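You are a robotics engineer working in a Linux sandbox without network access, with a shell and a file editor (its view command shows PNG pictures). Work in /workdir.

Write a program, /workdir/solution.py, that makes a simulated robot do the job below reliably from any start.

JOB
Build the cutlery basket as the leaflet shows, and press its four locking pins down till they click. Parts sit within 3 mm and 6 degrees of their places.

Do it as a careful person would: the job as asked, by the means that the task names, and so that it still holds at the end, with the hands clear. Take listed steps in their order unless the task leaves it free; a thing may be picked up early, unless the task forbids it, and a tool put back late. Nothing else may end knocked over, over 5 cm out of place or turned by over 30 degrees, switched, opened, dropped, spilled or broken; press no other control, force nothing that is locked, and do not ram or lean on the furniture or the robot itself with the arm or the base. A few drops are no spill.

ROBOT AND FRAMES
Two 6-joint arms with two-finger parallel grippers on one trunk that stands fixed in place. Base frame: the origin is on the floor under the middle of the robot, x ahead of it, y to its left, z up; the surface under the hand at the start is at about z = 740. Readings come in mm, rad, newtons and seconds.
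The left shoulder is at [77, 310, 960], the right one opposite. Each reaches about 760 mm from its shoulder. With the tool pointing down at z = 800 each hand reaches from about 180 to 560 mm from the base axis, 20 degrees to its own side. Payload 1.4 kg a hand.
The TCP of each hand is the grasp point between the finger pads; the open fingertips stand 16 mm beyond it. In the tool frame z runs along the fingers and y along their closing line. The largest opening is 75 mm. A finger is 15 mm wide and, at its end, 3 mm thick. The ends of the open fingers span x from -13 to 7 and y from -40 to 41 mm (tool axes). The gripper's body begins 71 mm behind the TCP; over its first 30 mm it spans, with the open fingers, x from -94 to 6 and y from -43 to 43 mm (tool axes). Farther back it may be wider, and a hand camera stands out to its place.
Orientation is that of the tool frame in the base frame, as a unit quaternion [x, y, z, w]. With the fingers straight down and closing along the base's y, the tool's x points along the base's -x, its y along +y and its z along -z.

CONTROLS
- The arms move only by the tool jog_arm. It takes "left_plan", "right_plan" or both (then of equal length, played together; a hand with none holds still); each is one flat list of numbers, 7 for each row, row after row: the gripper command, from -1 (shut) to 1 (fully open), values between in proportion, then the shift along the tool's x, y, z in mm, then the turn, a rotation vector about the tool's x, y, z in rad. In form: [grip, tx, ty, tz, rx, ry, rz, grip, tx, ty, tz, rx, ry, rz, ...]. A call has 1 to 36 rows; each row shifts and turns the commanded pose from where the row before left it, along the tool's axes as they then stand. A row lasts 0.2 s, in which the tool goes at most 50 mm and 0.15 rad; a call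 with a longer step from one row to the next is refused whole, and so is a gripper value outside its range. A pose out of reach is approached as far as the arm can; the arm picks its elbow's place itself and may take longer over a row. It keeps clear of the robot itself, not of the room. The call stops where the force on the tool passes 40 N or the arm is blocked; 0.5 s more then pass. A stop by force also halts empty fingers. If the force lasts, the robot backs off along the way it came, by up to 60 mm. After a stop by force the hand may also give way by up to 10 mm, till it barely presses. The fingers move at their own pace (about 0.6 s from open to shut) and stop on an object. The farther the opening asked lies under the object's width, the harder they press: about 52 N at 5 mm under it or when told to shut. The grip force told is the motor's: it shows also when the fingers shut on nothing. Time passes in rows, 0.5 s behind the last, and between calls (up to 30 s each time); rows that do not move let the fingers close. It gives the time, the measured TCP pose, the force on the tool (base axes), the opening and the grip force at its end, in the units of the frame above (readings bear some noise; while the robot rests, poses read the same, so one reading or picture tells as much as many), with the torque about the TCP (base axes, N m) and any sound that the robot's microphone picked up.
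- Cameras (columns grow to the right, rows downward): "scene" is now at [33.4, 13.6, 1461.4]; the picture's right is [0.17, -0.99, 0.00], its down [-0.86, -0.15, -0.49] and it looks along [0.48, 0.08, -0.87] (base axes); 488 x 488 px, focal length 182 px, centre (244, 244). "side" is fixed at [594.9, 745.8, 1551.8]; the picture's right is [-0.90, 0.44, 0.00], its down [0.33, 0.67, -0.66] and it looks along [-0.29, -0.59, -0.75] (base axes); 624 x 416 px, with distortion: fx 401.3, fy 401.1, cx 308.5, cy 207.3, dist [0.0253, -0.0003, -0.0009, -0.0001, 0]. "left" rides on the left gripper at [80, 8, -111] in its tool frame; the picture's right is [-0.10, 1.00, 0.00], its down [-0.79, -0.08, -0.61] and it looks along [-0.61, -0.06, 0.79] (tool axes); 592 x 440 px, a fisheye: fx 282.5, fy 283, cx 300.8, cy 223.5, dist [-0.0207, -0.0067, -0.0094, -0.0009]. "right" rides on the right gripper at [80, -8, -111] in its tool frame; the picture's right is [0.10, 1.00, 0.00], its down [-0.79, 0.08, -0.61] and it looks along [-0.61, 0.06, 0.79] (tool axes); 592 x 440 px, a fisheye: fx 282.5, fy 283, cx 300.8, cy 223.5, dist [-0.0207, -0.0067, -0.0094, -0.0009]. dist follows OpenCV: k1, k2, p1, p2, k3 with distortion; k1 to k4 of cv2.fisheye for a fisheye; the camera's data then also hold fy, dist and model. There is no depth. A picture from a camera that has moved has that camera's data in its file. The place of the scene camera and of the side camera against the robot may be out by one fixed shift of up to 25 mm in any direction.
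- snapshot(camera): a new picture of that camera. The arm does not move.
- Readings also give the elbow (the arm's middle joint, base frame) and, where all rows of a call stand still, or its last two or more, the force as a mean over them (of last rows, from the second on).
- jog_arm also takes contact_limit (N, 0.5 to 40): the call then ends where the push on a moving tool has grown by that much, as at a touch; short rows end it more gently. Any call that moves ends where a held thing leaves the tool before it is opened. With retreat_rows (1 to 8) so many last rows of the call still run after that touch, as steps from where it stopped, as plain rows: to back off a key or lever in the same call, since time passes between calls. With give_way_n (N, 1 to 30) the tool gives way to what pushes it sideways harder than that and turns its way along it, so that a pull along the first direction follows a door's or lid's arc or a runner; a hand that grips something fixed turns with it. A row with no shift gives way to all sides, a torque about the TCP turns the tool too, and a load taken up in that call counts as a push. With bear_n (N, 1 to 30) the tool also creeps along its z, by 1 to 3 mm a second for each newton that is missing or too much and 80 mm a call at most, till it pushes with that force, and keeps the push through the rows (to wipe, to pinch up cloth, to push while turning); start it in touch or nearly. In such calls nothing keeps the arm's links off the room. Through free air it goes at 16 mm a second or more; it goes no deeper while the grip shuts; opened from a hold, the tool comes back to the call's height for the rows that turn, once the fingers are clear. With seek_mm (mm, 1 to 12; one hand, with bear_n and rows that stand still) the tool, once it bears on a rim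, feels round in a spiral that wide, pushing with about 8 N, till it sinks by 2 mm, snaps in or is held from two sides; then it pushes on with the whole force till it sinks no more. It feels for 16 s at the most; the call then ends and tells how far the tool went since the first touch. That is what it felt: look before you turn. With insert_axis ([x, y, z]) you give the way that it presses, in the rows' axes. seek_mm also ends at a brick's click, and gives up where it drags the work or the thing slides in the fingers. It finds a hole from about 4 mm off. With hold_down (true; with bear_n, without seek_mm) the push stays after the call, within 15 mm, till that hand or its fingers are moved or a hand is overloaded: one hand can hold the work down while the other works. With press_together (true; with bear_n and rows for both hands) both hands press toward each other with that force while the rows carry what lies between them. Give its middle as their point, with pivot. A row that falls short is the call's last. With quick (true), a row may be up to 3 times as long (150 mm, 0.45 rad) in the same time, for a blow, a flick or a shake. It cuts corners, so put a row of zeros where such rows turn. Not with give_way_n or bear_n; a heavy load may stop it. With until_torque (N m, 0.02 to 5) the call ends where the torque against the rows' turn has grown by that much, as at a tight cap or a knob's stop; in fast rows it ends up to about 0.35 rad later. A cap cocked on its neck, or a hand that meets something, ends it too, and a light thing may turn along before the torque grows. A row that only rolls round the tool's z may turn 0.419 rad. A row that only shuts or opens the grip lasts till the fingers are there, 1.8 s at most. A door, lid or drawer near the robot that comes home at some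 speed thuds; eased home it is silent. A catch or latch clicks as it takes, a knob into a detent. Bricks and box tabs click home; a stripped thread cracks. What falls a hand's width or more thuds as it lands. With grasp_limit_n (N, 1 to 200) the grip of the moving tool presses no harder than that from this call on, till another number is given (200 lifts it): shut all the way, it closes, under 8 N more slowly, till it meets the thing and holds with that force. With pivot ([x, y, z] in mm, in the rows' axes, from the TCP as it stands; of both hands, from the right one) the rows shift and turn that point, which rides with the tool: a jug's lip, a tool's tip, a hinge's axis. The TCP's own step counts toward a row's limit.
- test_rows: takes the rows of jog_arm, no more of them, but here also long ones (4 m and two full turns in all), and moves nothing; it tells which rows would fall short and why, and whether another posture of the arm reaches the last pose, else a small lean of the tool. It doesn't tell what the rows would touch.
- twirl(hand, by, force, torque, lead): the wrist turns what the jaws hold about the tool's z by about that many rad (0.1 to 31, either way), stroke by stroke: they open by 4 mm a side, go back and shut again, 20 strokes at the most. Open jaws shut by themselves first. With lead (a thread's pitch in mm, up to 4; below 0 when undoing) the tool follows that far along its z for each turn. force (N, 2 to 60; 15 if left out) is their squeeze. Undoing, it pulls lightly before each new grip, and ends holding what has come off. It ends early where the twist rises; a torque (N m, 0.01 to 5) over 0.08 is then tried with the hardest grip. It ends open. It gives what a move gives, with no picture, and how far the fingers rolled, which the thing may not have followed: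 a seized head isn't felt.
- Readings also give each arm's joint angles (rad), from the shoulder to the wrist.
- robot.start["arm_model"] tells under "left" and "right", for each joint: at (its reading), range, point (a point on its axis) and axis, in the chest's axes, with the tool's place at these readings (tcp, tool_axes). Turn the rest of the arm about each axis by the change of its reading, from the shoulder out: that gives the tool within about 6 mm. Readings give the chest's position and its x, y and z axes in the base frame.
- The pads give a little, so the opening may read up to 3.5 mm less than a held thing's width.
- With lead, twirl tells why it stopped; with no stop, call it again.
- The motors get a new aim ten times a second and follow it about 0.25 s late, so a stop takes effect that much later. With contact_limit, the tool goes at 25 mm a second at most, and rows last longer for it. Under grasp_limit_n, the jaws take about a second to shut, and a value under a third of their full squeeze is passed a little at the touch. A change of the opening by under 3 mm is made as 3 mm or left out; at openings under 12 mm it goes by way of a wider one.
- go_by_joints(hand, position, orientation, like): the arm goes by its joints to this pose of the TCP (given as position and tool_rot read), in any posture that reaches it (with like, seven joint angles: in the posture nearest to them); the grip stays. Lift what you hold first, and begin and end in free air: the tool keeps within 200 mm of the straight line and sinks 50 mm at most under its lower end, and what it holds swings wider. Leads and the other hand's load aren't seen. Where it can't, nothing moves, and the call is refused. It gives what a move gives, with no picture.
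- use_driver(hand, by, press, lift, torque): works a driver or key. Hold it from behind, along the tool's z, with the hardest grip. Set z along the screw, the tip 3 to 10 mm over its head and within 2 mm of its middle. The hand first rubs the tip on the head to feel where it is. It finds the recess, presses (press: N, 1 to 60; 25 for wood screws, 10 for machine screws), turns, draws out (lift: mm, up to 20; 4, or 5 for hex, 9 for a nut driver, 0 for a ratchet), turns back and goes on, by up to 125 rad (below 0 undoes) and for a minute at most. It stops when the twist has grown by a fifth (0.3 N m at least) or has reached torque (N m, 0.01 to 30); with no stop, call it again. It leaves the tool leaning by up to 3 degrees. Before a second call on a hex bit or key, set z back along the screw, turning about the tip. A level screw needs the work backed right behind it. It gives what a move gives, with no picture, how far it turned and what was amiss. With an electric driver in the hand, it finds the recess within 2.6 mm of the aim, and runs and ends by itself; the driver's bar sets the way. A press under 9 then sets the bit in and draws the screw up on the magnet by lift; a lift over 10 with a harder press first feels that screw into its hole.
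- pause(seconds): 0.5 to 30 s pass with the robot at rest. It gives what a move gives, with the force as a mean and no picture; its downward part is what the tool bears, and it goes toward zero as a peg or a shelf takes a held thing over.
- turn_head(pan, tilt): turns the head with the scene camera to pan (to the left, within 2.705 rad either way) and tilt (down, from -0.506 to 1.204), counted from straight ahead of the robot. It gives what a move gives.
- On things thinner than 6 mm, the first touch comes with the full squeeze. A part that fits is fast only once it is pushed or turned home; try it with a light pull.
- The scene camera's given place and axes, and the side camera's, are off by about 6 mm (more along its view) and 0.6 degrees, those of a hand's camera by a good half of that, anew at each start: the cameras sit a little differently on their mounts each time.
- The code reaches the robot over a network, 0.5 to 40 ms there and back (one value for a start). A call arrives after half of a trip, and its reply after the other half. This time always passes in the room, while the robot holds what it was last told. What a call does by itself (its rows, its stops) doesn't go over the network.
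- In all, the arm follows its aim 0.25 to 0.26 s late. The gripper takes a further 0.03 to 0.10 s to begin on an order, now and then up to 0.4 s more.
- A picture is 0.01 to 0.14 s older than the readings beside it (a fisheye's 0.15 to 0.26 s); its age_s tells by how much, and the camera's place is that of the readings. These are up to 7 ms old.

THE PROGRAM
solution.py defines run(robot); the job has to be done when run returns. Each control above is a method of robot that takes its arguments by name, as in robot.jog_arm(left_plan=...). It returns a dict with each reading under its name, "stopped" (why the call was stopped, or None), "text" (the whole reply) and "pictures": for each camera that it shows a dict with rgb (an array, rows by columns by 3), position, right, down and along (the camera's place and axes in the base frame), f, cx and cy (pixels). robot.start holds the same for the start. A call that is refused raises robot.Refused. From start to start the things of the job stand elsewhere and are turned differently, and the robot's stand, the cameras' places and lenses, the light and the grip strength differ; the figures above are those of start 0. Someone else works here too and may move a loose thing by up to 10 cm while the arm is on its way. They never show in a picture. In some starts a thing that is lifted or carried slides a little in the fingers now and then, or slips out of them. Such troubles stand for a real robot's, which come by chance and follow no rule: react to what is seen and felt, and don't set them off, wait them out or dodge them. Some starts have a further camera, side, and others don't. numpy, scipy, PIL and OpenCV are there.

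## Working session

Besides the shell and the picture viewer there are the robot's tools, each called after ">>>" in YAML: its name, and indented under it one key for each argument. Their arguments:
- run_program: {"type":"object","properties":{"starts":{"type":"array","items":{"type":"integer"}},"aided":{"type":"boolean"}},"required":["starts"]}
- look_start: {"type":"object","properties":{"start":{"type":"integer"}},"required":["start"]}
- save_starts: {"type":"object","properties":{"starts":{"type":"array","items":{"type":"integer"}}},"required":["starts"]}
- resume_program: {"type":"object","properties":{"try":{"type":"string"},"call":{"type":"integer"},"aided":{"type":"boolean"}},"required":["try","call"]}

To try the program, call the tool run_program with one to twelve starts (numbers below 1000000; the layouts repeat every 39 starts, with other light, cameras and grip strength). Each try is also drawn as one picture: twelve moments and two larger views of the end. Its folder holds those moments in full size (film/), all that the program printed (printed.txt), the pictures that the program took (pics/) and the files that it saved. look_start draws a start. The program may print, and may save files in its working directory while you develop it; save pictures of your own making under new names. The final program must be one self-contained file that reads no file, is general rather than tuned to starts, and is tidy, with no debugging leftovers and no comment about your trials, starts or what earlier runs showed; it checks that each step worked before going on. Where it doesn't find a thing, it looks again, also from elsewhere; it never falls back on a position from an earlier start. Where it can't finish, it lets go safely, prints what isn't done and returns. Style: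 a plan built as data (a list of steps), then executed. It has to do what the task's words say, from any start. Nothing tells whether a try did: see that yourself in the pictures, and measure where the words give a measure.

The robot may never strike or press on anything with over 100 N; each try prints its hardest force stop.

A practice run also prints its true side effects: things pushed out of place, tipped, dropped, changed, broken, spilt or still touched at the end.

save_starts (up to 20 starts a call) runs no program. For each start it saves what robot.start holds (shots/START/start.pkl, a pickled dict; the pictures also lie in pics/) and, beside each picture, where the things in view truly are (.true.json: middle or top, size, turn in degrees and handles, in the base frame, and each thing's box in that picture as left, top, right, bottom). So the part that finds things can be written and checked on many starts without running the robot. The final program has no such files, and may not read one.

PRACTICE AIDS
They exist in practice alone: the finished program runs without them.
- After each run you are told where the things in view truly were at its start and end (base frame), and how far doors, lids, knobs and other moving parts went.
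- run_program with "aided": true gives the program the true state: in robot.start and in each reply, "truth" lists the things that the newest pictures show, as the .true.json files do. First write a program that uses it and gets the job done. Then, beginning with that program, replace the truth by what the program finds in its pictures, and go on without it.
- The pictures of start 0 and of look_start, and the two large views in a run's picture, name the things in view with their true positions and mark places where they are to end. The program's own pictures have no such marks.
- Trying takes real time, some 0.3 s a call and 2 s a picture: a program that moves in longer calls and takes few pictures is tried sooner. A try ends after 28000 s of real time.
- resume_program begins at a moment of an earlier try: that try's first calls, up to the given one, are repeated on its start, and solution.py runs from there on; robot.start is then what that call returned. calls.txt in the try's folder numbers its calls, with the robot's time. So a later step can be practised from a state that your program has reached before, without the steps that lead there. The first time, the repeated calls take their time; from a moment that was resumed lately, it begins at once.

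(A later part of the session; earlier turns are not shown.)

>>> run_program:
  starts: [200,201,202,203,204,205,206,207,208,209,210,211]

```text
start 200: the program ran to its end; ended at 1160 s after 646 calls; force stops 0; side effects: none; picture: runs/034_start200/film.png
truly, at the start (base frame, mm): cutlery basket middle [358.0, 14.0, 775.0], turned -171.0 degrees; long divider middle [351.0, 277.0, 782.0], turned 8.0 degrees; long divider middle [358.0, 233.0, 782.0], turned 8.0 degrees; short divider middle [332.0, 411.0, 782.0], turned 8.0 degrees; short divider middle [339.0, 367.0, 782.0], turned 8.0 degrees; short divider middle [345.0, 322.0, 782.0], turned 8.0 degrees; top rail middle [335.0, -290.0, 751.0], turned 0.0 degrees; corner post middle [260.0, -263.0, 784.0], turned -90.0 degrees; corner post middle [361.0, -124.0, 751.0], turned -47.0 degrees; corner post middle [307.0, -367.0, 764.0], turned 45.0 degrees; corner post middle [491.0, -145.0, 775.0], turned 111.0 degrees; locking pin middle [261.0, -319.0, 797.0], turned -90.0 degrees; locking pin middle [310.0, -319.0, 797.0], turned -90.0 degrees; locking pin middle [360.0, -319.0, 797.0], turned -90.0 degrees; locking pin middle [411.0, -317.0, 797.0], turned -90.0 degrees; divider tray middle [345.0, 322.0, 752.0], turned -82.0 degrees
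truly, at the end (base frame, mm): cutlery basket middle [358.0, 15.0, 775.0], turned -171.0 degrees; long divider middle [353.0, 48.0, 783.0], turned 9.0 degrees; long divider middle [363.0, -18.0, 783.0], turned 9.0 degrees; short divider middle [292.0, 4.0, 783.0], turned -81.0 degrees; short divider middle [358.0, 15.0, 783.0], turned -81.0 degrees; short divider middle [424.0, 26.0, 783.0], turned -81.0 degrees; top rail middle [358.0, 14.0, 862.0], turned 9.0 degrees; corner post middle [469.0, 124.0, 832.0], turned -13.0 degrees; corner post middle [219.0, 85.0, 832.0], turned -13.0 degrees; corner post middle [497.0, -55.0, 832.0], turned 106.0 degrees; corner post middle [248.0, -95.0, 832.0], turned 150.0 degrees; locking pin middle [220.0, 85.0, 835.0], turned -36.0 degrees; locking pin middle [248.0, -95.0, 835.0], turned -22.0 degrees; locking pin middle [469.0, 124.0, 835.0], turned -80.0 degrees; locking pin middle [497.0, -56.0, 835.0], turned -66.0 degrees; divider tray middle [345.0, 322.0, 752.0], turned -82.0 degrees
Setback: the right arm was stopped in row 4 (right hand): the arm was blocked; the commanded pose is now the measured one
The basket is built and its four pins are locked.

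start 201: the program ran to its end; ended at 1393 s after 809 calls; force stops 0; side effects: none; picture: runs/034_start201/film.png
truly, at the start (base frame, mm): cutlery basket middle [466.0, -46.0, 775.0], turned 4.0 degrees; long divider middle [443.0, 230.0, 782.0], turned -4.0 degrees; long divider middle [440.0, 185.0, 782.0], turned -4.0 degrees; short divider middle [453.0, 364.0, 782.0], turned -4.0 degrees; short divider middle [450.0, 319.0, 782.0], turned -4.0 degrees; short divider middle [446.0, 275.0, 782.0], turned -4.0 degrees; top rail middle [440.0, -358.0, 751.0], turned -1.0 degrees; corner post middle [365.0, -329.0, 784.0], turned -91.0 degrees; corner post middle [550.0, -196.0, 775.0], turned 74.0 degrees; corner post middle [643.0, -243.0, 766.0], turned 104.0 degrees; corner post middle [273.0, -248.0, 786.0], turned -111.0 degrees; locking pin middle [365.0, -385.0, 797.0], turned -91.0 degrees; locking pin middle [415.0, -386.0, 797.0], turned -91.0 degrees; locking pin middle [464.0, -387.0, 797.0], turned -91.0 degrees; locking pin middle [516.0, -386.0, 797.0], turned -91.0 degrees; rail tray middle [440.0, -358.0, 762.0], turned -91.0 degrees
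truly, at the end (base frame, mm): cutlery basket middle [362.0, -25.0, 775.0], turned 90.0 degrees; long divider middle [394.0, -25.0, 783.0], turned -90.0 degrees; long divider middle [328.0, -25.0, 783.0], turned -90.0 degrees; short divider middle [361.0, -25.0, 783.0], turned 0.0 degrees; short divider middle [361.0, 42.0, 783.0], turned 0.0 degrees; short divider middle [361.0, -92.0, 783.0], turned 0.0 degrees; top rail middle [361.0, -24.0, 862.0], turned 90.0 degrees; corner post middle [452.0, -151.0, 832.0], turned -150.0 degrees; corner post middle [270.0, 101.0, 832.0], turned 8.0 degrees; corner post middle [270.0, -151.0, 832.0], turned 67.0 degrees; corner post middle [453.0, 101.0, 832.0], turned -82.0 degrees; locking pin middle [271.0, 101.0, 835.0], turned 0.0 degrees; locking pin middle [452.0, -151.0, 835.0], turned -60.0 degrees; locking pin middle [270.0, -151.0, 835.0], turned -30.0 degrees; locking pin middle [453.0, 101.0, 835.0], turned -30.0 degrees; rail tray middle [440.0, -358.0, 762.0], turned -91.0 degrees
Setback: the basket isn't where it was
The basket is built and its four pins are locked.

start 202: the program ran to its end; ended at 1205 s after 700 calls; force stops 0; side effects: none; picture: runs/034_start202/film.png
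truly, at the start (base frame, mm): cutlery basket middle [509.0, 66.0, 775.0], turned -88.0 degrees; long divider middle [467.0, 340.0, 782.0], turned -3.0 degrees; long divider middle [465.0, 295.0, 782.0], turned -3.0 degrees; short divider middle [473.0, 474.0, 782.0], turned -3.0 degrees; short divider middle [471.0, 429.0, 782.0], turned -3.0 degrees; short divider middle [469.0, 385.0, 782.0], turned -3.0 degrees; top rail middle [490.0, -290.0, 751.0], turned -4.0 degrees; corner post middle [417.0, -257.0, 784.0], turned -94.0 degrees; corner post middle [518.0, -212.0, 765.0], turned 5.0 degrees; corner post middle [580.0, -125.0, 751.0], turned 176.0 degrees; corner post middle [566.0, -268.0, 784.0], turned -94.0 degrees; locking pin middle [413.0, -313.0, 797.0], turned -94.0 degrees; locking pin middle [463.0, -316.0, 797.0], turned -94.0 degrees; locking pin middle [513.0, -320.0, 797.0], turned -94.0 degrees; locking pin middle [564.0, -322.0, 797.0], turned -94.0 degrees; divider tray middle [469.0, 385.0, 752.0], turned -93.0 degrees
truly, at the end (base frame, mm): cutlery basket middle [394.0, 21.0, 775.0], turned -90.0 degrees; long divider middle [360.0, 21.0, 783.0], turned -90.0 degrees; long divider middle [427.0, 21.0, 783.0], turned -90.0 degrees; short divider middle [393.0, -46.0, 783.0], turned 0.0 degrees; short divider middle [394.0, 21.0, 783.0], turned 0.0 degrees; short divider middle [394.0, 88.0, 783.0], turned 0.0 degrees; top rail middle [393.0, 21.0, 862.0], turned 90.0 degrees; corner post middle [484.0, -105.0, 832.0], turned -124.0 degrees; corner post middle [485.0, 147.0, 832.0], turned -22.0 degrees; corner post middle [303.0, 147.0, 832.0], turned 38.0 degrees; corner post middle [302.0, -105.0, 832.0], turned -107.0 degrees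; locking pin middle [484.0, -105.0, 836.0], turned -75.0 degrees; locking pin middle [302.0, -105.0, 835.0], turned -45.0 degrees; locking pin middle [303.0, 147.0, 835.0], turned -30.0 degrees; locking pin middle [485.0, 147.0, 835.0], turned -60.0 degrees; divider tray middle [469.0, 384.0, 752.0], turned -93.0 degrees
The basket is built and its four pins are locked.

start 203: the program ran to its end; ended at 1081 s after 615 calls; force stops 0; side effects: none; picture: runs/034_start203/film.png
truly, at the start (base frame, mm): cutlery basket middle [351.0, 47.0, 775.0], turned 77.0 degrees; long divider middle [381.0, 366.0, 782.0], turned -6.0 degrees; long divider middle [376.0, 321.0, 782.0], turned -6.0 degrees; short divider middle [394.0, 500.0, 782.0], turned -6.0 degrees; short divider middle [390.0, 455.0, 782.0], turned -6.0 degrees; short divider middle [385.0, 411.0, 782.0], turned -6.0 degrees; top rail middle [377.0, -273.0, 751.0], turned -2.0 degrees; corner post middle [303.0, -244.0, 784.0], turned -92.0 degrees; corner post middle [477.0, -217.0, 759.0], turned -58.0 degrees; corner post middle [403.0, -247.0, 784.0], turned -92.0 degrees; corner post middle [453.0, -248.0, 784.0], turned -92.0 degrees; locking pin middle [302.0, -299.0, 797.0], turned -92.0 degrees; locking pin middle [351.0, -301.0, 797.0], turned -92.0 degrees; locking pin middle [401.0, -302.0, 797.0], turned -92.0 degrees; locking pin middle [453.0, -302.0, 797.0], turned -92.0 degrees; divider tray middle [385.0, 411.0, 752.0], turned -96.0 degrees
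truly, at the end (base frame, mm): cutlery basket middle [344.0, 49.0, 775.0], turned 80.0 degrees; long divider middle [311.0, 54.0, 783.0], turned -100.0 degrees; long divider middle [377.0, 43.0, 783.0], turned -100.0 degrees; short divider middle [332.0, -17.0, 783.0], turned -10.0 degrees; short divider middle [344.0, 49.0, 783.0], turned -10.0 degrees; short divider middle [356.0, 115.0, 783.0], turned -10.0 degrees; top rail middle [344.0, 49.0, 862.0], turned 80.0 degrees; corner post middle [456.0, 157.0, 832.0], turned -32.0 degrees; corner post middle [232.0, -59.0, 832.0], turned -108.0 degrees; corner post middle [277.0, 189.0, 832.0], turned -9.0 degrees; corner post middle [411.0, -91.0, 832.0], turned -122.0 degrees; locking pin middle [456.0, 157.0, 835.0], turned -57.0 degrees; locking pin middle [232.0, -59.0, 835.0], turned -55.0 degrees; locking pin middle [411.0, -91.0, 835.0], turned -55.0 degrees; locking pin middle [277.0, 189.0, 835.0], turned -25.0 degrees; divider tray middle [385.0, 410.0, 752.0], turned -96.0 degrees
Setback: the right arm was stopped in row 4 (right hand): the arm was blocked; the commanded pose is now the measured one
The basket is built and its four pins are locked.

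start 204: the program ran to its end; ended at 996 s after 502 calls; force stops 0; side effects: none; picture: runs/034_start204/film.png
truly, at the start (base frame, mm): cutlery basket middle [601.0, -28.0, 775.0], turned -96.0 degrees; long divider middle [520.0, 241.0, 782.0], turned -3.0 degrees; long divider middle [518.0, 196.0, 782.0], turned -3.0 degrees; short divider middle [527.0, 376.0, 782.0], turned -3.0 degrees; short divider middle [525.0, 331.0, 782.0], turned -3.0 degrees; short divider middle [523.0, 286.0, 782.0], turned -3.0 degrees; top rail middle [535.0, -340.0, 751.0], turned 0.0 degrees; corner post middle [409.0, -365.0, 772.0], turned 141.0 degrees; corner post middle [456.0, -261.0, 765.0], turned 171.0 degrees; corner post middle [418.0, -244.0, 769.0], turned 173.0 degrees; corner post middle [736.0, -224.0, 766.0], turned 34.0 degrees; locking pin middle [460.0, -369.0, 797.0], turned -90.0 degrees; locking pin middle [510.0, -369.0, 797.0], turned -90.0 degrees; locking pin middle [560.0, -369.0, 797.0], turned -90.0 degrees; locking pin middle [611.0, -367.0, 797.0], turned -90.0 degrees; divider tray middle [523.0, 286.0, 752.0], turned -93.0 degrees
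truly, at the end (base frame, mm): cutlery basket middle [455.0, -16.0, 775.0], turned -90.0 degrees; long divider middle [488.0, -16.0, 783.0], turned -90.0 degrees; long divider middle [422.0, -16.0, 783.0], turned -90.0 degrees; short divider middle [455.0, -82.0, 783.0], turned 0.0 degrees; short divider middle [455.0, -15.0, 783.0], turned 0.0 degrees; short divider middle [455.0, 52.0, 783.0], turned 0.0 degrees; top rail middle [535.0, -341.0, 751.0], turned 0.0 degrees; corner post middle [545.0, 110.0, 832.0], turned -68.0 degrees; corner post middle [546.0, -142.0, 832.0], turned 22.0 degrees; corner post middle [364.0, 110.0, 832.0], turned 104.0 degrees; corner post middle [736.0, -224.0, 766.0], turned 34.0 degrees; locking pin middle [461.0, -369.0, 797.0], turned -90.0 degrees; locking pin middle [510.0, -369.0, 797.0], turned -90.0 degrees; locking pin middle [560.0, -369.0, 797.0], turned -90.0 degrees; locking pin middle [612.0, -367.0, 797.0], turned -90.0 degrees; rail tray middle [535.0, -340.0, 762.0], turned -90.0 degrees
Setback: no hand can take a post to its seat
Setback: no hand can take a post to its seat
Setback: no hand can take a post to its seat
Setback: the right arm can't reach its goal
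Setback: no hand can take a post to its seat
Setback: no hand can take a post to its seat
Setback: no hand can take a post to its seat
Setback: no hand can take a post to its seat
Setback: no hand can take a post to its seat
Setback: no hand can take a post to its seat
Not done: fit post 4 of 4; fit rail 1 of 1; fit pin 1 of 4; fit pin 2 of 4; fit pin 3 of 4; fit pin 4 of 4; press pin 1 of 4 till it clicks; press pin 2 of 4 till it clicks; press pin 3 of 4 till it clicks; press pin 4 of 4 till it clicks; check the basket; take the hands away

start 205: the program ran to its end; ended at 1215 s after 744 calls; force stops 0; side effects: none; picture: runs/034_start205/film.png
truly, at the start (base frame, mm): cutlery basket middle [472.0, -75.0, 775.0], turned -90.0 degrees; long divider middle [503.0, 208.0, 782.0], turned 7.0 degrees; long divider middle [509.0, 163.0, 782.0], turned 7.0 degrees; short divider middle [485.0, 342.0, 782.0], turned 7.0 degrees; short divider middle [491.0, 297.0, 782.0], turned 7.0 degrees; short divider middle [497.0, 253.0, 782.0], turned 7.0 degrees; top rail middle [472.0, -399.0, 751.0], turned 2.0 degrees; corner post middle [397.0, -375.0, 784.0], turned -88.0 degrees; corner post middle [505.0, -248.0, 775.0], turned -110.0 degrees; corner post middle [656.0, -403.0, 775.0], turned -155.0 degrees; corner post middle [368.0, -327.0, 764.0], turned 49.0 degrees; locking pin middle [399.0, -430.0, 797.0], turned -88.0 degrees; locking pin middle [449.0, -429.0, 797.0], turned -88.0 degrees; locking pin middle [498.0, -427.0, 797.0], turned -88.0 degrees; locking pin middle [550.0, -424.0, 797.0], turned -88.0 degrees; divider tray middle [497.0, 253.0, 752.0], turned -83.0 degrees
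truly, at the end (base frame, mm): cutlery basket middle [396.0, -60.0, 775.0], turned -90.0 degrees; long divider middle [429.0, -59.0, 783.0], turned -90.0 degrees; long divider middle [363.0, -60.0, 783.0], turned -90.0 degrees; short divider middle [396.0, -59.0, 783.0], turned 0.0 degrees; short divider middle [396.0, -126.0, 783.0], turned 0.0 degrees; short divider middle [396.0, 8.0, 783.0], turned 0.0 degrees; top rail middle [396.0, -59.0, 862.0], turned 90.0 degrees; corner post middle [305.0, -186.0, 832.0], turned -83.0 degrees; corner post middle [487.0, -185.0, 832.0], turned -8.0 degrees; corner post middle [487.0, 67.0, 832.0], turned -97.0 degrees; corner post middle [304.0, 66.0, 832.0], turned -112.0 degrees; locking pin middle [487.0, -185.0, 835.0], turned -44.0 degrees; locking pin middle [305.0, -186.0, 835.0], turned -29.0 degrees; locking pin middle [305.0, 66.0, 835.0], turned -30.0 degrees; locking pin middle [487.0, 67.0, 835.0], turned -29.0 degrees; rail tray middle [472.0, -399.0, 762.0], turned -88.0 degrees
The basket is built and its four pins are locked.

start 206: the program ran to its end; ended at 1417 s after 802 calls; force stops 0; side effects: none; picture: runs/034_start206/film.png
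truly, at the start (base frame, mm): cutlery basket middle [532.0, 37.0, 775.0], turned -75.0 degrees; long divider middle [542.0, 310.0, 782.0], turned 1.0 degrees; long divider middle [542.0, 265.0, 782.0], turned 1.0 degrees; short divider middle [541.0, 445.0, 782.0], turned 1.0 degrees; short divider middle [541.0, 400.0, 782.0], turned 1.0 degrees; short divider middle [542.0, 355.0, 782.0], turned 1.0 degrees; top rail middle [518.0, -285.0, 751.0], turned 0.0 degrees; corner post middle [443.0, -259.0, 784.0], turned -90.0 degrees; corner post middle [493.0, -258.0, 784.0], turned -90.0 degrees; corner post middle [463.0, -206.0, 765.0], turned 170.0 degrees; corner post middle [593.0, -258.0, 784.0], turned -90.0 degrees; locking pin middle [444.0, -314.0, 797.0], turned -90.0 degrees; locking pin middle [494.0, -314.0, 797.0], turned -90.0 degrees; locking pin middle [543.0, -314.0, 797.0], turned -90.0 degrees; locking pin middle [595.0, -312.0, 797.0], turned -90.0 degrees; divider tray middle [542.0, 355.0, 752.0], turned -89.0 degrees
truly, at the end (base frame, mm): cutlery basket middle [452.0, 5.0, 775.0], turned -90.0 degrees; long divider middle [485.0, 6.0, 783.0], turned -90.0 degrees; long divider middle [419.0, 6.0, 783.0], turned -90.0 degrees; short divider middle [452.0, 73.0, 783.0], turned 0.0 degrees; short divider middle [452.0, 6.0, 783.0], turned 0.0 degrees; short divider middle [452.0, -61.0, 783.0], turned 0.0 degrees; top rail middle [452.0, 5.0, 862.0], turned 90.0 degrees; corner post middle [543.0, 131.0, 832.0], turned -22.0 degrees; corner post middle [362.0, -121.0, 832.0], turned -119.0 degrees; corner post middle [544.0, -120.0, 832.0], turned 22.0 degrees; corner post middle [361.0, 131.0, 832.0], turned -44.0 degrees; locking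 pin middle [361.0, 131.0, 835.0], turned -15.0 degrees; locking pin middle [544.0, -120.0, 835.0], turned -74.0 degrees; locking pin middle [543.0, 131.0, 835.0], turned -44.0 degrees; locking pin middle [361.0, -121.0, 835.0], turned -59.0 degrees; divider tray middle [542.0, 355.0, 752.0], turned -89.0 degrees
Setback: the left arm was stopped in row 7 (left hand): the held thing left the tool; the commanded pose is now the measured one
Setback: the left arm was stopped in row 8 (left hand): the held thing left the tool; the commanded pose is now the measured one
Setback: the fingers have missed the short divider
Setback: the fingers have missed the short divider
The basket is built and its four pins are locked.

start 207: the program ran to its end; ended at 1377 s after 760 calls; force stops 0; side effects: none; picture: runs/034_start207/film.png
truly, at the start (base frame, mm): cutlery basket middle [407.0, 78.0, 775.0], turned -87.0 degrees; long divider middle [377.0, 353.0, 782.0], turned -1.0 degrees; long divider middle [376.0, 308.0, 782.0], turned -1.0 degrees; short divider middle [380.0, 488.0, 782.0], turned -1.0 degrees; short divider middle [379.0, 443.0, 782.0], turned -1.0 degrees; short divider middle [378.0, 398.0, 782.0], turned -1.0 degrees; top rail middle [381.0, -238.0, 751.0], turned -1.0 degrees; corner post middle [306.0, -209.0, 784.0], turned -91.0 degrees; corner post middle [356.0, -210.0, 784.0], turned -91.0 degrees; corner post middle [582.0, -308.0, 751.0], turned -126.0 degrees; corner post middle [586.0, -110.0, 763.0], turned -77.0 degrees; locking pin middle [306.0, -265.0, 797.0], turned -91.0 degrees; locking pin middle [355.0, -266.0, 797.0], turned -91.0 degrees; locking pin middle [405.0, -267.0, 797.0], turned -91.0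 degrees; locking pin middle [457.0, -266.0, 797.0], turned -91.0 degrees; rail tray middle [381.0, -238.0, 762.0], turned -91.0 degrees
truly, at the end (base frame, mm): cutlery basket middle [353.0, 62.0, 775.0], turned -81.0 degrees; long divider middle [321.0, 57.0, 783.0], turned -81.0 degrees; long divider middle [386.0, 68.0, 783.0], turned -81.0 degrees; short divider middle [343.0, 129.0, 783.0], turned 9.0 degrees; short divider middle [353.0, 62.0, 783.0], turned 9.0 degrees; short divider middle [364.0, -4.0, 783.0], turned 9.0 degrees; top rail middle [353.0, 62.0, 862.0], turned 99.0 degrees; corner post middle [463.0, -49.0, 832.0], turned -135.0 degrees; corner post middle [424.0, 201.0, 832.0], turned -83.0 degrees; corner post middle [282.0, -77.0, 832.0], turned 5.0 degrees; corner post middle [244.0, 172.0, 832.0], turned -178.0 degrees; locking pin middle [424.0, 201.0, 835.0], turned -52.0 degrees; locking pin middle [282.0, -76.0, 836.0], turned -36.0 degrees; locking pin middle [244.0, 173.0, 835.0], turned -6.0 degrees; locking pin middle [462.0, -49.0, 835.0], turned -65.0 degrees; divider tray middle [378.0, 398.0, 752.0], turned -91.0 degrees
The basket is built and its four pins are locked.

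start 208: the program ran to its end; ended at 1217 s after 709 calls; force stops 0; side effects: none; picture: runs/034_start208/film.png
truly, at the start (base frame, mm): cutlery basket middle [377.0, 70.0, 775.0], turned 176.0 degrees; long divider middle [321.0, 325.0, 782.0], turned -2.0 degrees; long divider middle [319.0, 280.0, 782.0], turned -2.0 degrees; short divider middle [326.0, 460.0, 782.0], turned -2.0 degrees; short divider middle [324.0, 415.0, 782.0], turned -2.0 degrees; short divider middle [323.0, 370.0, 782.0], turned -2.0 degrees; top rail middle [335.0, -240.0, 751.0], turned 0.0 degrees; corner post middle [260.0, -213.0, 784.0], turned -90.0 degrees; corner post middle [310.0, -213.0, 784.0], turned -90.0 degrees; corner post middle [353.0, -95.0, 775.0], turned -148.0 degrees; corner post middle [420.0, -72.0, 751.0], turned -149.0 degrees; locking pin middle [261.0, -269.0, 797.0], turned -90.0 degrees; locking pin middle [310.0, -269.0, 797.0], turned -90.0 degrees; locking pin middle [360.0, -269.0, 797.0], turned -90.0 degrees; locking pin middle [412.0, -267.0, 797.0], turned -90.0 degrees; rail tray middle [335.0, -240.0, 762.0], turned -90.0 degrees
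truly, at the end (base frame, mm): cutlery basket middle [376.0, 45.0, 775.0], turned 174.0 degrees; long divider middle [379.0, 78.0, 783.0], turned -6.0 degrees; long divider middle [372.0, 13.0, 783.0], turned -6.0 degrees; short divider middle [309.0, 52.0, 783.0], turned -96.0 degrees; short divider middle [443.0, 39.0, 783.0], turned -96.0 degrees; short divider middle [376.0, 46.0, 783.0], turned -96.0 degrees; top rail middle [377.0, 45.0, 862.0], turned -6.0 degrees; corner post middle [511.0, 123.0, 832.0], turned -28.0 degrees; corner post middle [493.0, -58.0, 832.0], turned -142.0 degrees; corner post middle [260.0, 148.0, 832.0], turned -131.0 degrees; corner post middle [242.0, -33.0, 832.0], turned -72.0 degrees; locking pin middle [511.0, 123.0, 835.0], turned -36.0 degrees; locking pin middle [242.0, -33.0, 835.0], turned -51.0 degrees; locking pin middle [260.0, 148.0, 836.0], turned -51.0 degrees; locking pin middle [493.0, -58.0, 835.0], turned -81.0 degrees; divider tray middle [324.0, 304.0, 752.0], turned -96.0 degrees
Setback: the basket isn't where it was
Setback: the long divider isn't where it was
The basket is built and its four pins are locked.

start 209: the program ran to its end; ended at 407 s after 185 calls; force stops 0; side effects: none; picture: runs/034_start209/film.png
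truly, at the start (base frame, mm): cutlery basket middle [387.0, -67.0, 775.0], turned 3.0 degrees; long divider middle [371.0, 204.0, 782.0], turned 2.0 degrees; long divider middle [372.0, 159.0, 782.0], turned 2.0 degrees; short divider middle [365.0, 339.0, 782.0], turned 2.0 degrees; short divider middle [367.0, 294.0, 782.0], turned 2.0 degrees; short divider middle [369.0, 249.0, 782.0], turned 2.0 degrees; top rail middle [378.0, -395.0, 751.0], turned 6.0 degrees; corner post middle [301.0, -377.0, 784.0], turned -84.0 degrees; corner post middle [365.0, -243.0, 751.0], turned 115.0 degrees; corner post middle [400.0, -365.0, 784.0], turned -84.0 degrees; corner post middle [570.0, -277.0, 763.0], turned -78.0 degrees; locking pin middle [308.0, -432.0, 797.0], turned -84.0 degrees; locking pin middle [357.0, -426.0, 797.0], turned -84.0 degrees; locking pin middle [406.0, -421.0, 797.0], turned -84.0 degrees; locking pin middle [457.0, -413.0, 797.0], turned -84.0 degrees; divider tray middle [369.0, 249.0, 752.0], turned -88.0 degrees
truly, at the end (base frame, mm): cutlery basket middle [393.0, -63.0, 775.0], turned 4.0 degrees; long divider middle [371.0, 204.0, 782.0], turned 2.0 degrees; long divider middle [372.0, 159.0, 782.0], turned 2.0 degrees; short divider middle [365.0, 339.0, 782.0], turned 2.0 degrees; short divider middle [367.0, 294.0, 782.0], turned 2.0 degrees; short divider middle [369.0, 249.0, 782.0], turned 2.0 degrees; top rail middle [250.0, -400.0, 751.0], turned -52.0 degrees; corner post middle [240.0, -320.0, 787.0], turned -147.0 degrees; corner post middle [327.0, -298.0, 755.0], turned 34.0 degrees; corner post middle [285.0, -401.0, 784.0], turned -143.0 degrees; corner post middle [257.0, -361.0, 784.0], turned 158.0 degrees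; locking pin middle [187.0, -350.0, 797.0], turned -130.0 degrees; locking pin middle [216.0, -392.0, 797.0], turned -160.0 degrees; locking pin middle [245.0, -433.0, 797.0], turned -160.0 degrees; locking pin middle [269.0, -476.0, 797.0], turned -130.0 degrees; rail tray middle [249.0, -396.0, 762.0], turned -145.0 degrees
Setback: the rail tray isn't where it was
Setback: the rail tray is lost
Setback: the rail tray is lost
Setback: the rail tray is lost
Setback: the rail tray is lost
Setback: the rail tray is lost
Setback: the rail tray is lost
Setback: the rail tray is lost
Setback: the rail tray is lost
Setback: the rail tray is lost
Not done: rack post 4 if it is easy to take; bring the basket within reach; rack post 1; rack post 2; rack post 3; rack post 4; fit long divider 1 of 2; fit long divider 2 of 2; fit short divider 1 of 3; fit short divider 2 of 3; fit short divider 3 of 3; fit post 1 of 4; fit post 2 of 4; fit post 3 of 4; fit post 4 of 4; fit rail 1 of 1; fit pin 1 of 4; fit pin 2 of 4; fit pin 3 of 4; fit pin 4 of 4; press pin 1 of 4 till it clicks; press pin 2 of 4 till it clicks; press pin 3 of 4 till it clicks; press pin 4 of 4 till it clicks; check the basket; take the hands away

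start 210: the program ran to its end; ended at 1239 s after 758 calls; force stops 0; side effects: none; picture: runs/034_start210/film.png
truly, at the start (base frame, mm): cutlery basket middle [493.0, 15.0, 775.0], turned -1.0 degrees; long divider middle [489.0, 337.0, 782.0], turned -9.0 degrees; long divider middle [483.0, 292.0, 782.0], turned -9.0 degrees; short divider middle [510.0, 470.0, 782.0], turned -9.0 degrees; short divider middle [503.0, 426.0, 782.0], turned -9.0 degrees; short divider middle [496.0, 381.0, 782.0], turned -9.0 degrees; top rail middle [486.0, -279.0, 751.0], turned 0.0 degrees; corner post middle [411.0, -253.0, 784.0], turned -90.0 degrees; corner post middle [461.0, -252.0, 784.0], turned -90.0 degrees; corner post middle [511.0, -252.0, 784.0], turned -90.0 degrees; corner post middle [687.0, -162.0, 766.0], turned -176.0 degrees; locking pin middle [412.0, -308.0, 797.0], turned -90.0 degrees; locking pin middle [461.0, -308.0, 797.0], turned -90.0 degrees; locking pin middle [511.0, -308.0, 797.0], turned -90.0 degrees; locking pin middle [562.0, -306.0, 797.0], turned -90.0 degrees; divider tray middle [496.0, 381.0, 752.0], turned -99.0 degrees
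truly, at the end (base frame, mm): cutlery basket middle [390.0, 4.0, 775.0], turned -87.0 degrees; long divider middle [357.0, 2.0, 783.0], turned -87.0 degrees; long divider middle [423.0, 6.0, 783.0], turned -87.0 degrees; short divider middle [386.0, 71.0, 783.0], turned 3.0 degrees; short divider middle [390.0, 4.0, 783.0], turned 3.0 degrees; short divider middle [393.0, -63.0, 783.0], turned 3.0 degrees; top rail middle [390.0, 3.0, 862.0], turned 93.0 degrees; corner post middle [488.0, -117.0, 832.0], turned -147.0 degrees; corner post middle [306.0, -127.0, 832.0], turned -86.0 degrees; corner post middle [474.0, 134.0, 832.0], turned -25.0 degrees; corner post middle [292.0, 124.0, 832.0], turned 129.0 degrees; locking pin middle [306.0, -127.0, 835.0], turned -41.0 degrees; locking pin middle [488.0, -117.0, 835.0], turned -72.0 degrees; locking pin middle [293.0, 125.0, 835.0], turned -12.0 degrees; locking pin middle [474.0, 134.0, 835.0], turned -57.0 degrees; divider tray middle [496.0, 381.0, 752.0], turned -99.0 degrees
The basket is built and its four pins are locked.

start 211: the program ran to its end; ended at 805 s after 412 calls; force stops 0; side effects: none; picture: runs/034_start211/film.png
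truly, at the start (base frame, mm): cutlery basket middle [484.0, -115.0, 775.0], turned 157.0 degrees; long divider middle [509.0, 165.0, 782.0], turned 1.0 degrees; long divider middle [510.0, 120.0, 782.0], turned 1.0 degrees; short divider middle [506.0, 300.0, 782.0], turned 1.0 degrees; short divider middle [507.0, 255.0, 782.0], turned 1.0 degrees; short divider middle [508.0, 210.0, 782.0], turned 1.0 degrees; top rail middle [494.0, -476.0, 751.0], turned 3.0 degrees; corner post middle [418.0, -453.0, 784.0], turned -87.0 degrees; corner post middle [421.0, -308.0, 751.0], turned -3.0 degrees; corner post middle [461.0, -298.0, 775.0], turned -92.0 degrees; corner post middle [568.0, -446.0, 784.0], turned -87.0 degrees; locking pin middle [421.0, -508.0, 797.0], turned -87.0 degrees; locking pin middle [471.0, -506.0, 797.0], turned -87.0 degrees; locking pin middle [520.0, -504.0, 797.0], turned -87.0 degrees; locking pin middle [572.0, -500.0, 797.0], turned -87.0 degrees; divider tray middle [508.0, 210.0, 752.0], turned -89.0 degrees
truly, at the end (base frame, mm): cutlery basket middle [423.0, -86.0, 775.0], turned -90.0 degrees; long divider middle [456.0, -86.0, 783.0], turned -90.0 degrees; long divider middle [390.0, -87.0, 783.0], turned -90.0 degrees; short divider middle [519.0, 301.0, 782.0], turned 1.0 degrees; short divider middle [549.0, 248.0, 766.0], turned 2.0 degrees; short divider middle [509.0, 207.0, 782.0], turned 1.0 degrees; top rail middle [494.0, -476.0, 751.0], turned 3.0 degrees; corner post middle [418.0, -453.0, 784.0], turned -87.0 degrees; corner post middle [519.0, -449.0, 784.0], turned -65.0 degrees; corner post middle [467.0, -451.0, 784.0], turned -60.0 degrees; corner post middle [568.0, -446.0, 784.0], turned -87.0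 degrees; locking pin middle [421.0, -508.0, 797.0], turned -87.0 degrees; locking pin middle [471.0, -506.0, 797.0], turned -87.0 degrees; locking pin middle [520.0, -504.0, 797.0], turned -87.0 degrees; locking pin middle [572.0, -500.0, 797.0], turned -87.0 degrees; rail tray middle [494.0, -476.0, 762.0], turned -87.0 degrees
Setback: the left arm was stopped in row 7 (left hand): the held thing left the tool; the commanded pose is now the measured one
Setback: the short divider isn't where it was
Setback: the short divider isn't where it was
Setback: the fingers have missed the short divider
Setback: the left arm can't reach its goal
Setback: the short divider isn't where it was
Setback: the fingers don't get round the short divider
Setback: the fingers don't get round the short divider
Setback: the fingers don't get round the short divider
Setback: the fingers don't get round the short divider
Not done: fit short divider 1 of 3; fit short divider 2 of 3; fit short divider 3 of 3; fit post 1 of 4; fit post 2 of 4; fit post 3 of 4; fit post 4 of 4; fit rail 1 of 1; fit pin 1 of 4; fit pin 2 of 4; fit pin 3 of 4; fit pin 4 of 4; press pin 1 of 4 till it clicks; press pin 2 of 4 till it clicks; press pin 3 of 4 till it clicks; press pin 4 of 4 till it clicks; check the basket; take the hands away
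```

```bash
cd /workdir; ls runs/034_start209 runs/034_start209/pics | head -30; ls runs/034_start209/pics | wc -l; tail -50 runs/034_start209/calls.txt | cut -c1-200
```

```text
runs/034_start209:
calls.txt
film
film.png
pics
printed.txt
solution.py

runs/034_start209/pics:
000_left.json
000_left.png
000_right.json
000_right.png
000_scene.json
000_scene.png
000_side.json
000_side.png
006_right.json
006_right.png
008_right.json
008_right.png
011_right.json
011_right.png
013_right.json
013_right.png
018_left.json
018_left.png
021_left.json
021_left.png
023_left.json
120
136 326.0 s go_by_joints
137 326.9 s jog_arm
138 327.7 s go_by_joints
139 330.9 s jog_arm
140 330.9 s snapshot
141 335.3 s jog_arm
142 335.3 s snapshot
143 338.9 s go_by_joints
144 339.9 s jog_arm
145 340.6 s go_by_joints
146 344.8 s jog_arm
147 344.8 s snapshot
148 348.0 s jog_arm
149 348.0 s snapshot
150 351.9 s go_by_joints
151 352.9 s jog_arm
152 353.6 s go_by_joints
153 357.8 s jog_arm
154 357.8 s snapshot
155 360.8 s jog_arm
156 360.8 s snapshot
157 364.5 s go_by_joints
158 365.4 s jog_arm
159 366.2 s go_by_joints
160 368.7 s jog_arm
161 368.7 s snapshot
162 372.8 s jog_arm
163 372.8 s snapshot
164 377.4 s jog_arm
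165 378.7 s jog_arm
166 380.0 s jog_arm
167 381.3 s jog_arm
168 382.6 s jog_arm
169 383.9 s jog_arm
170 385.3 s jog_arm
171 386.6 s jog_arm
172 387.9 s jog_arm
173 389.2 s jog_arm
174 390.5 s jog_arm
175 391.9 s jog_arm
176 393.2 s jog_arm
177 394.5 s jog_arm
178 395.8 s jog_arm
179 397.1 s jog_arm
180 398.4 s jog_arm
181 399.8 s jog_arm
182 401.1 s jog_arm
183 402.2 s jog_arm
184 404.3 s jog_arm
185 407.4 s jog_arm
```

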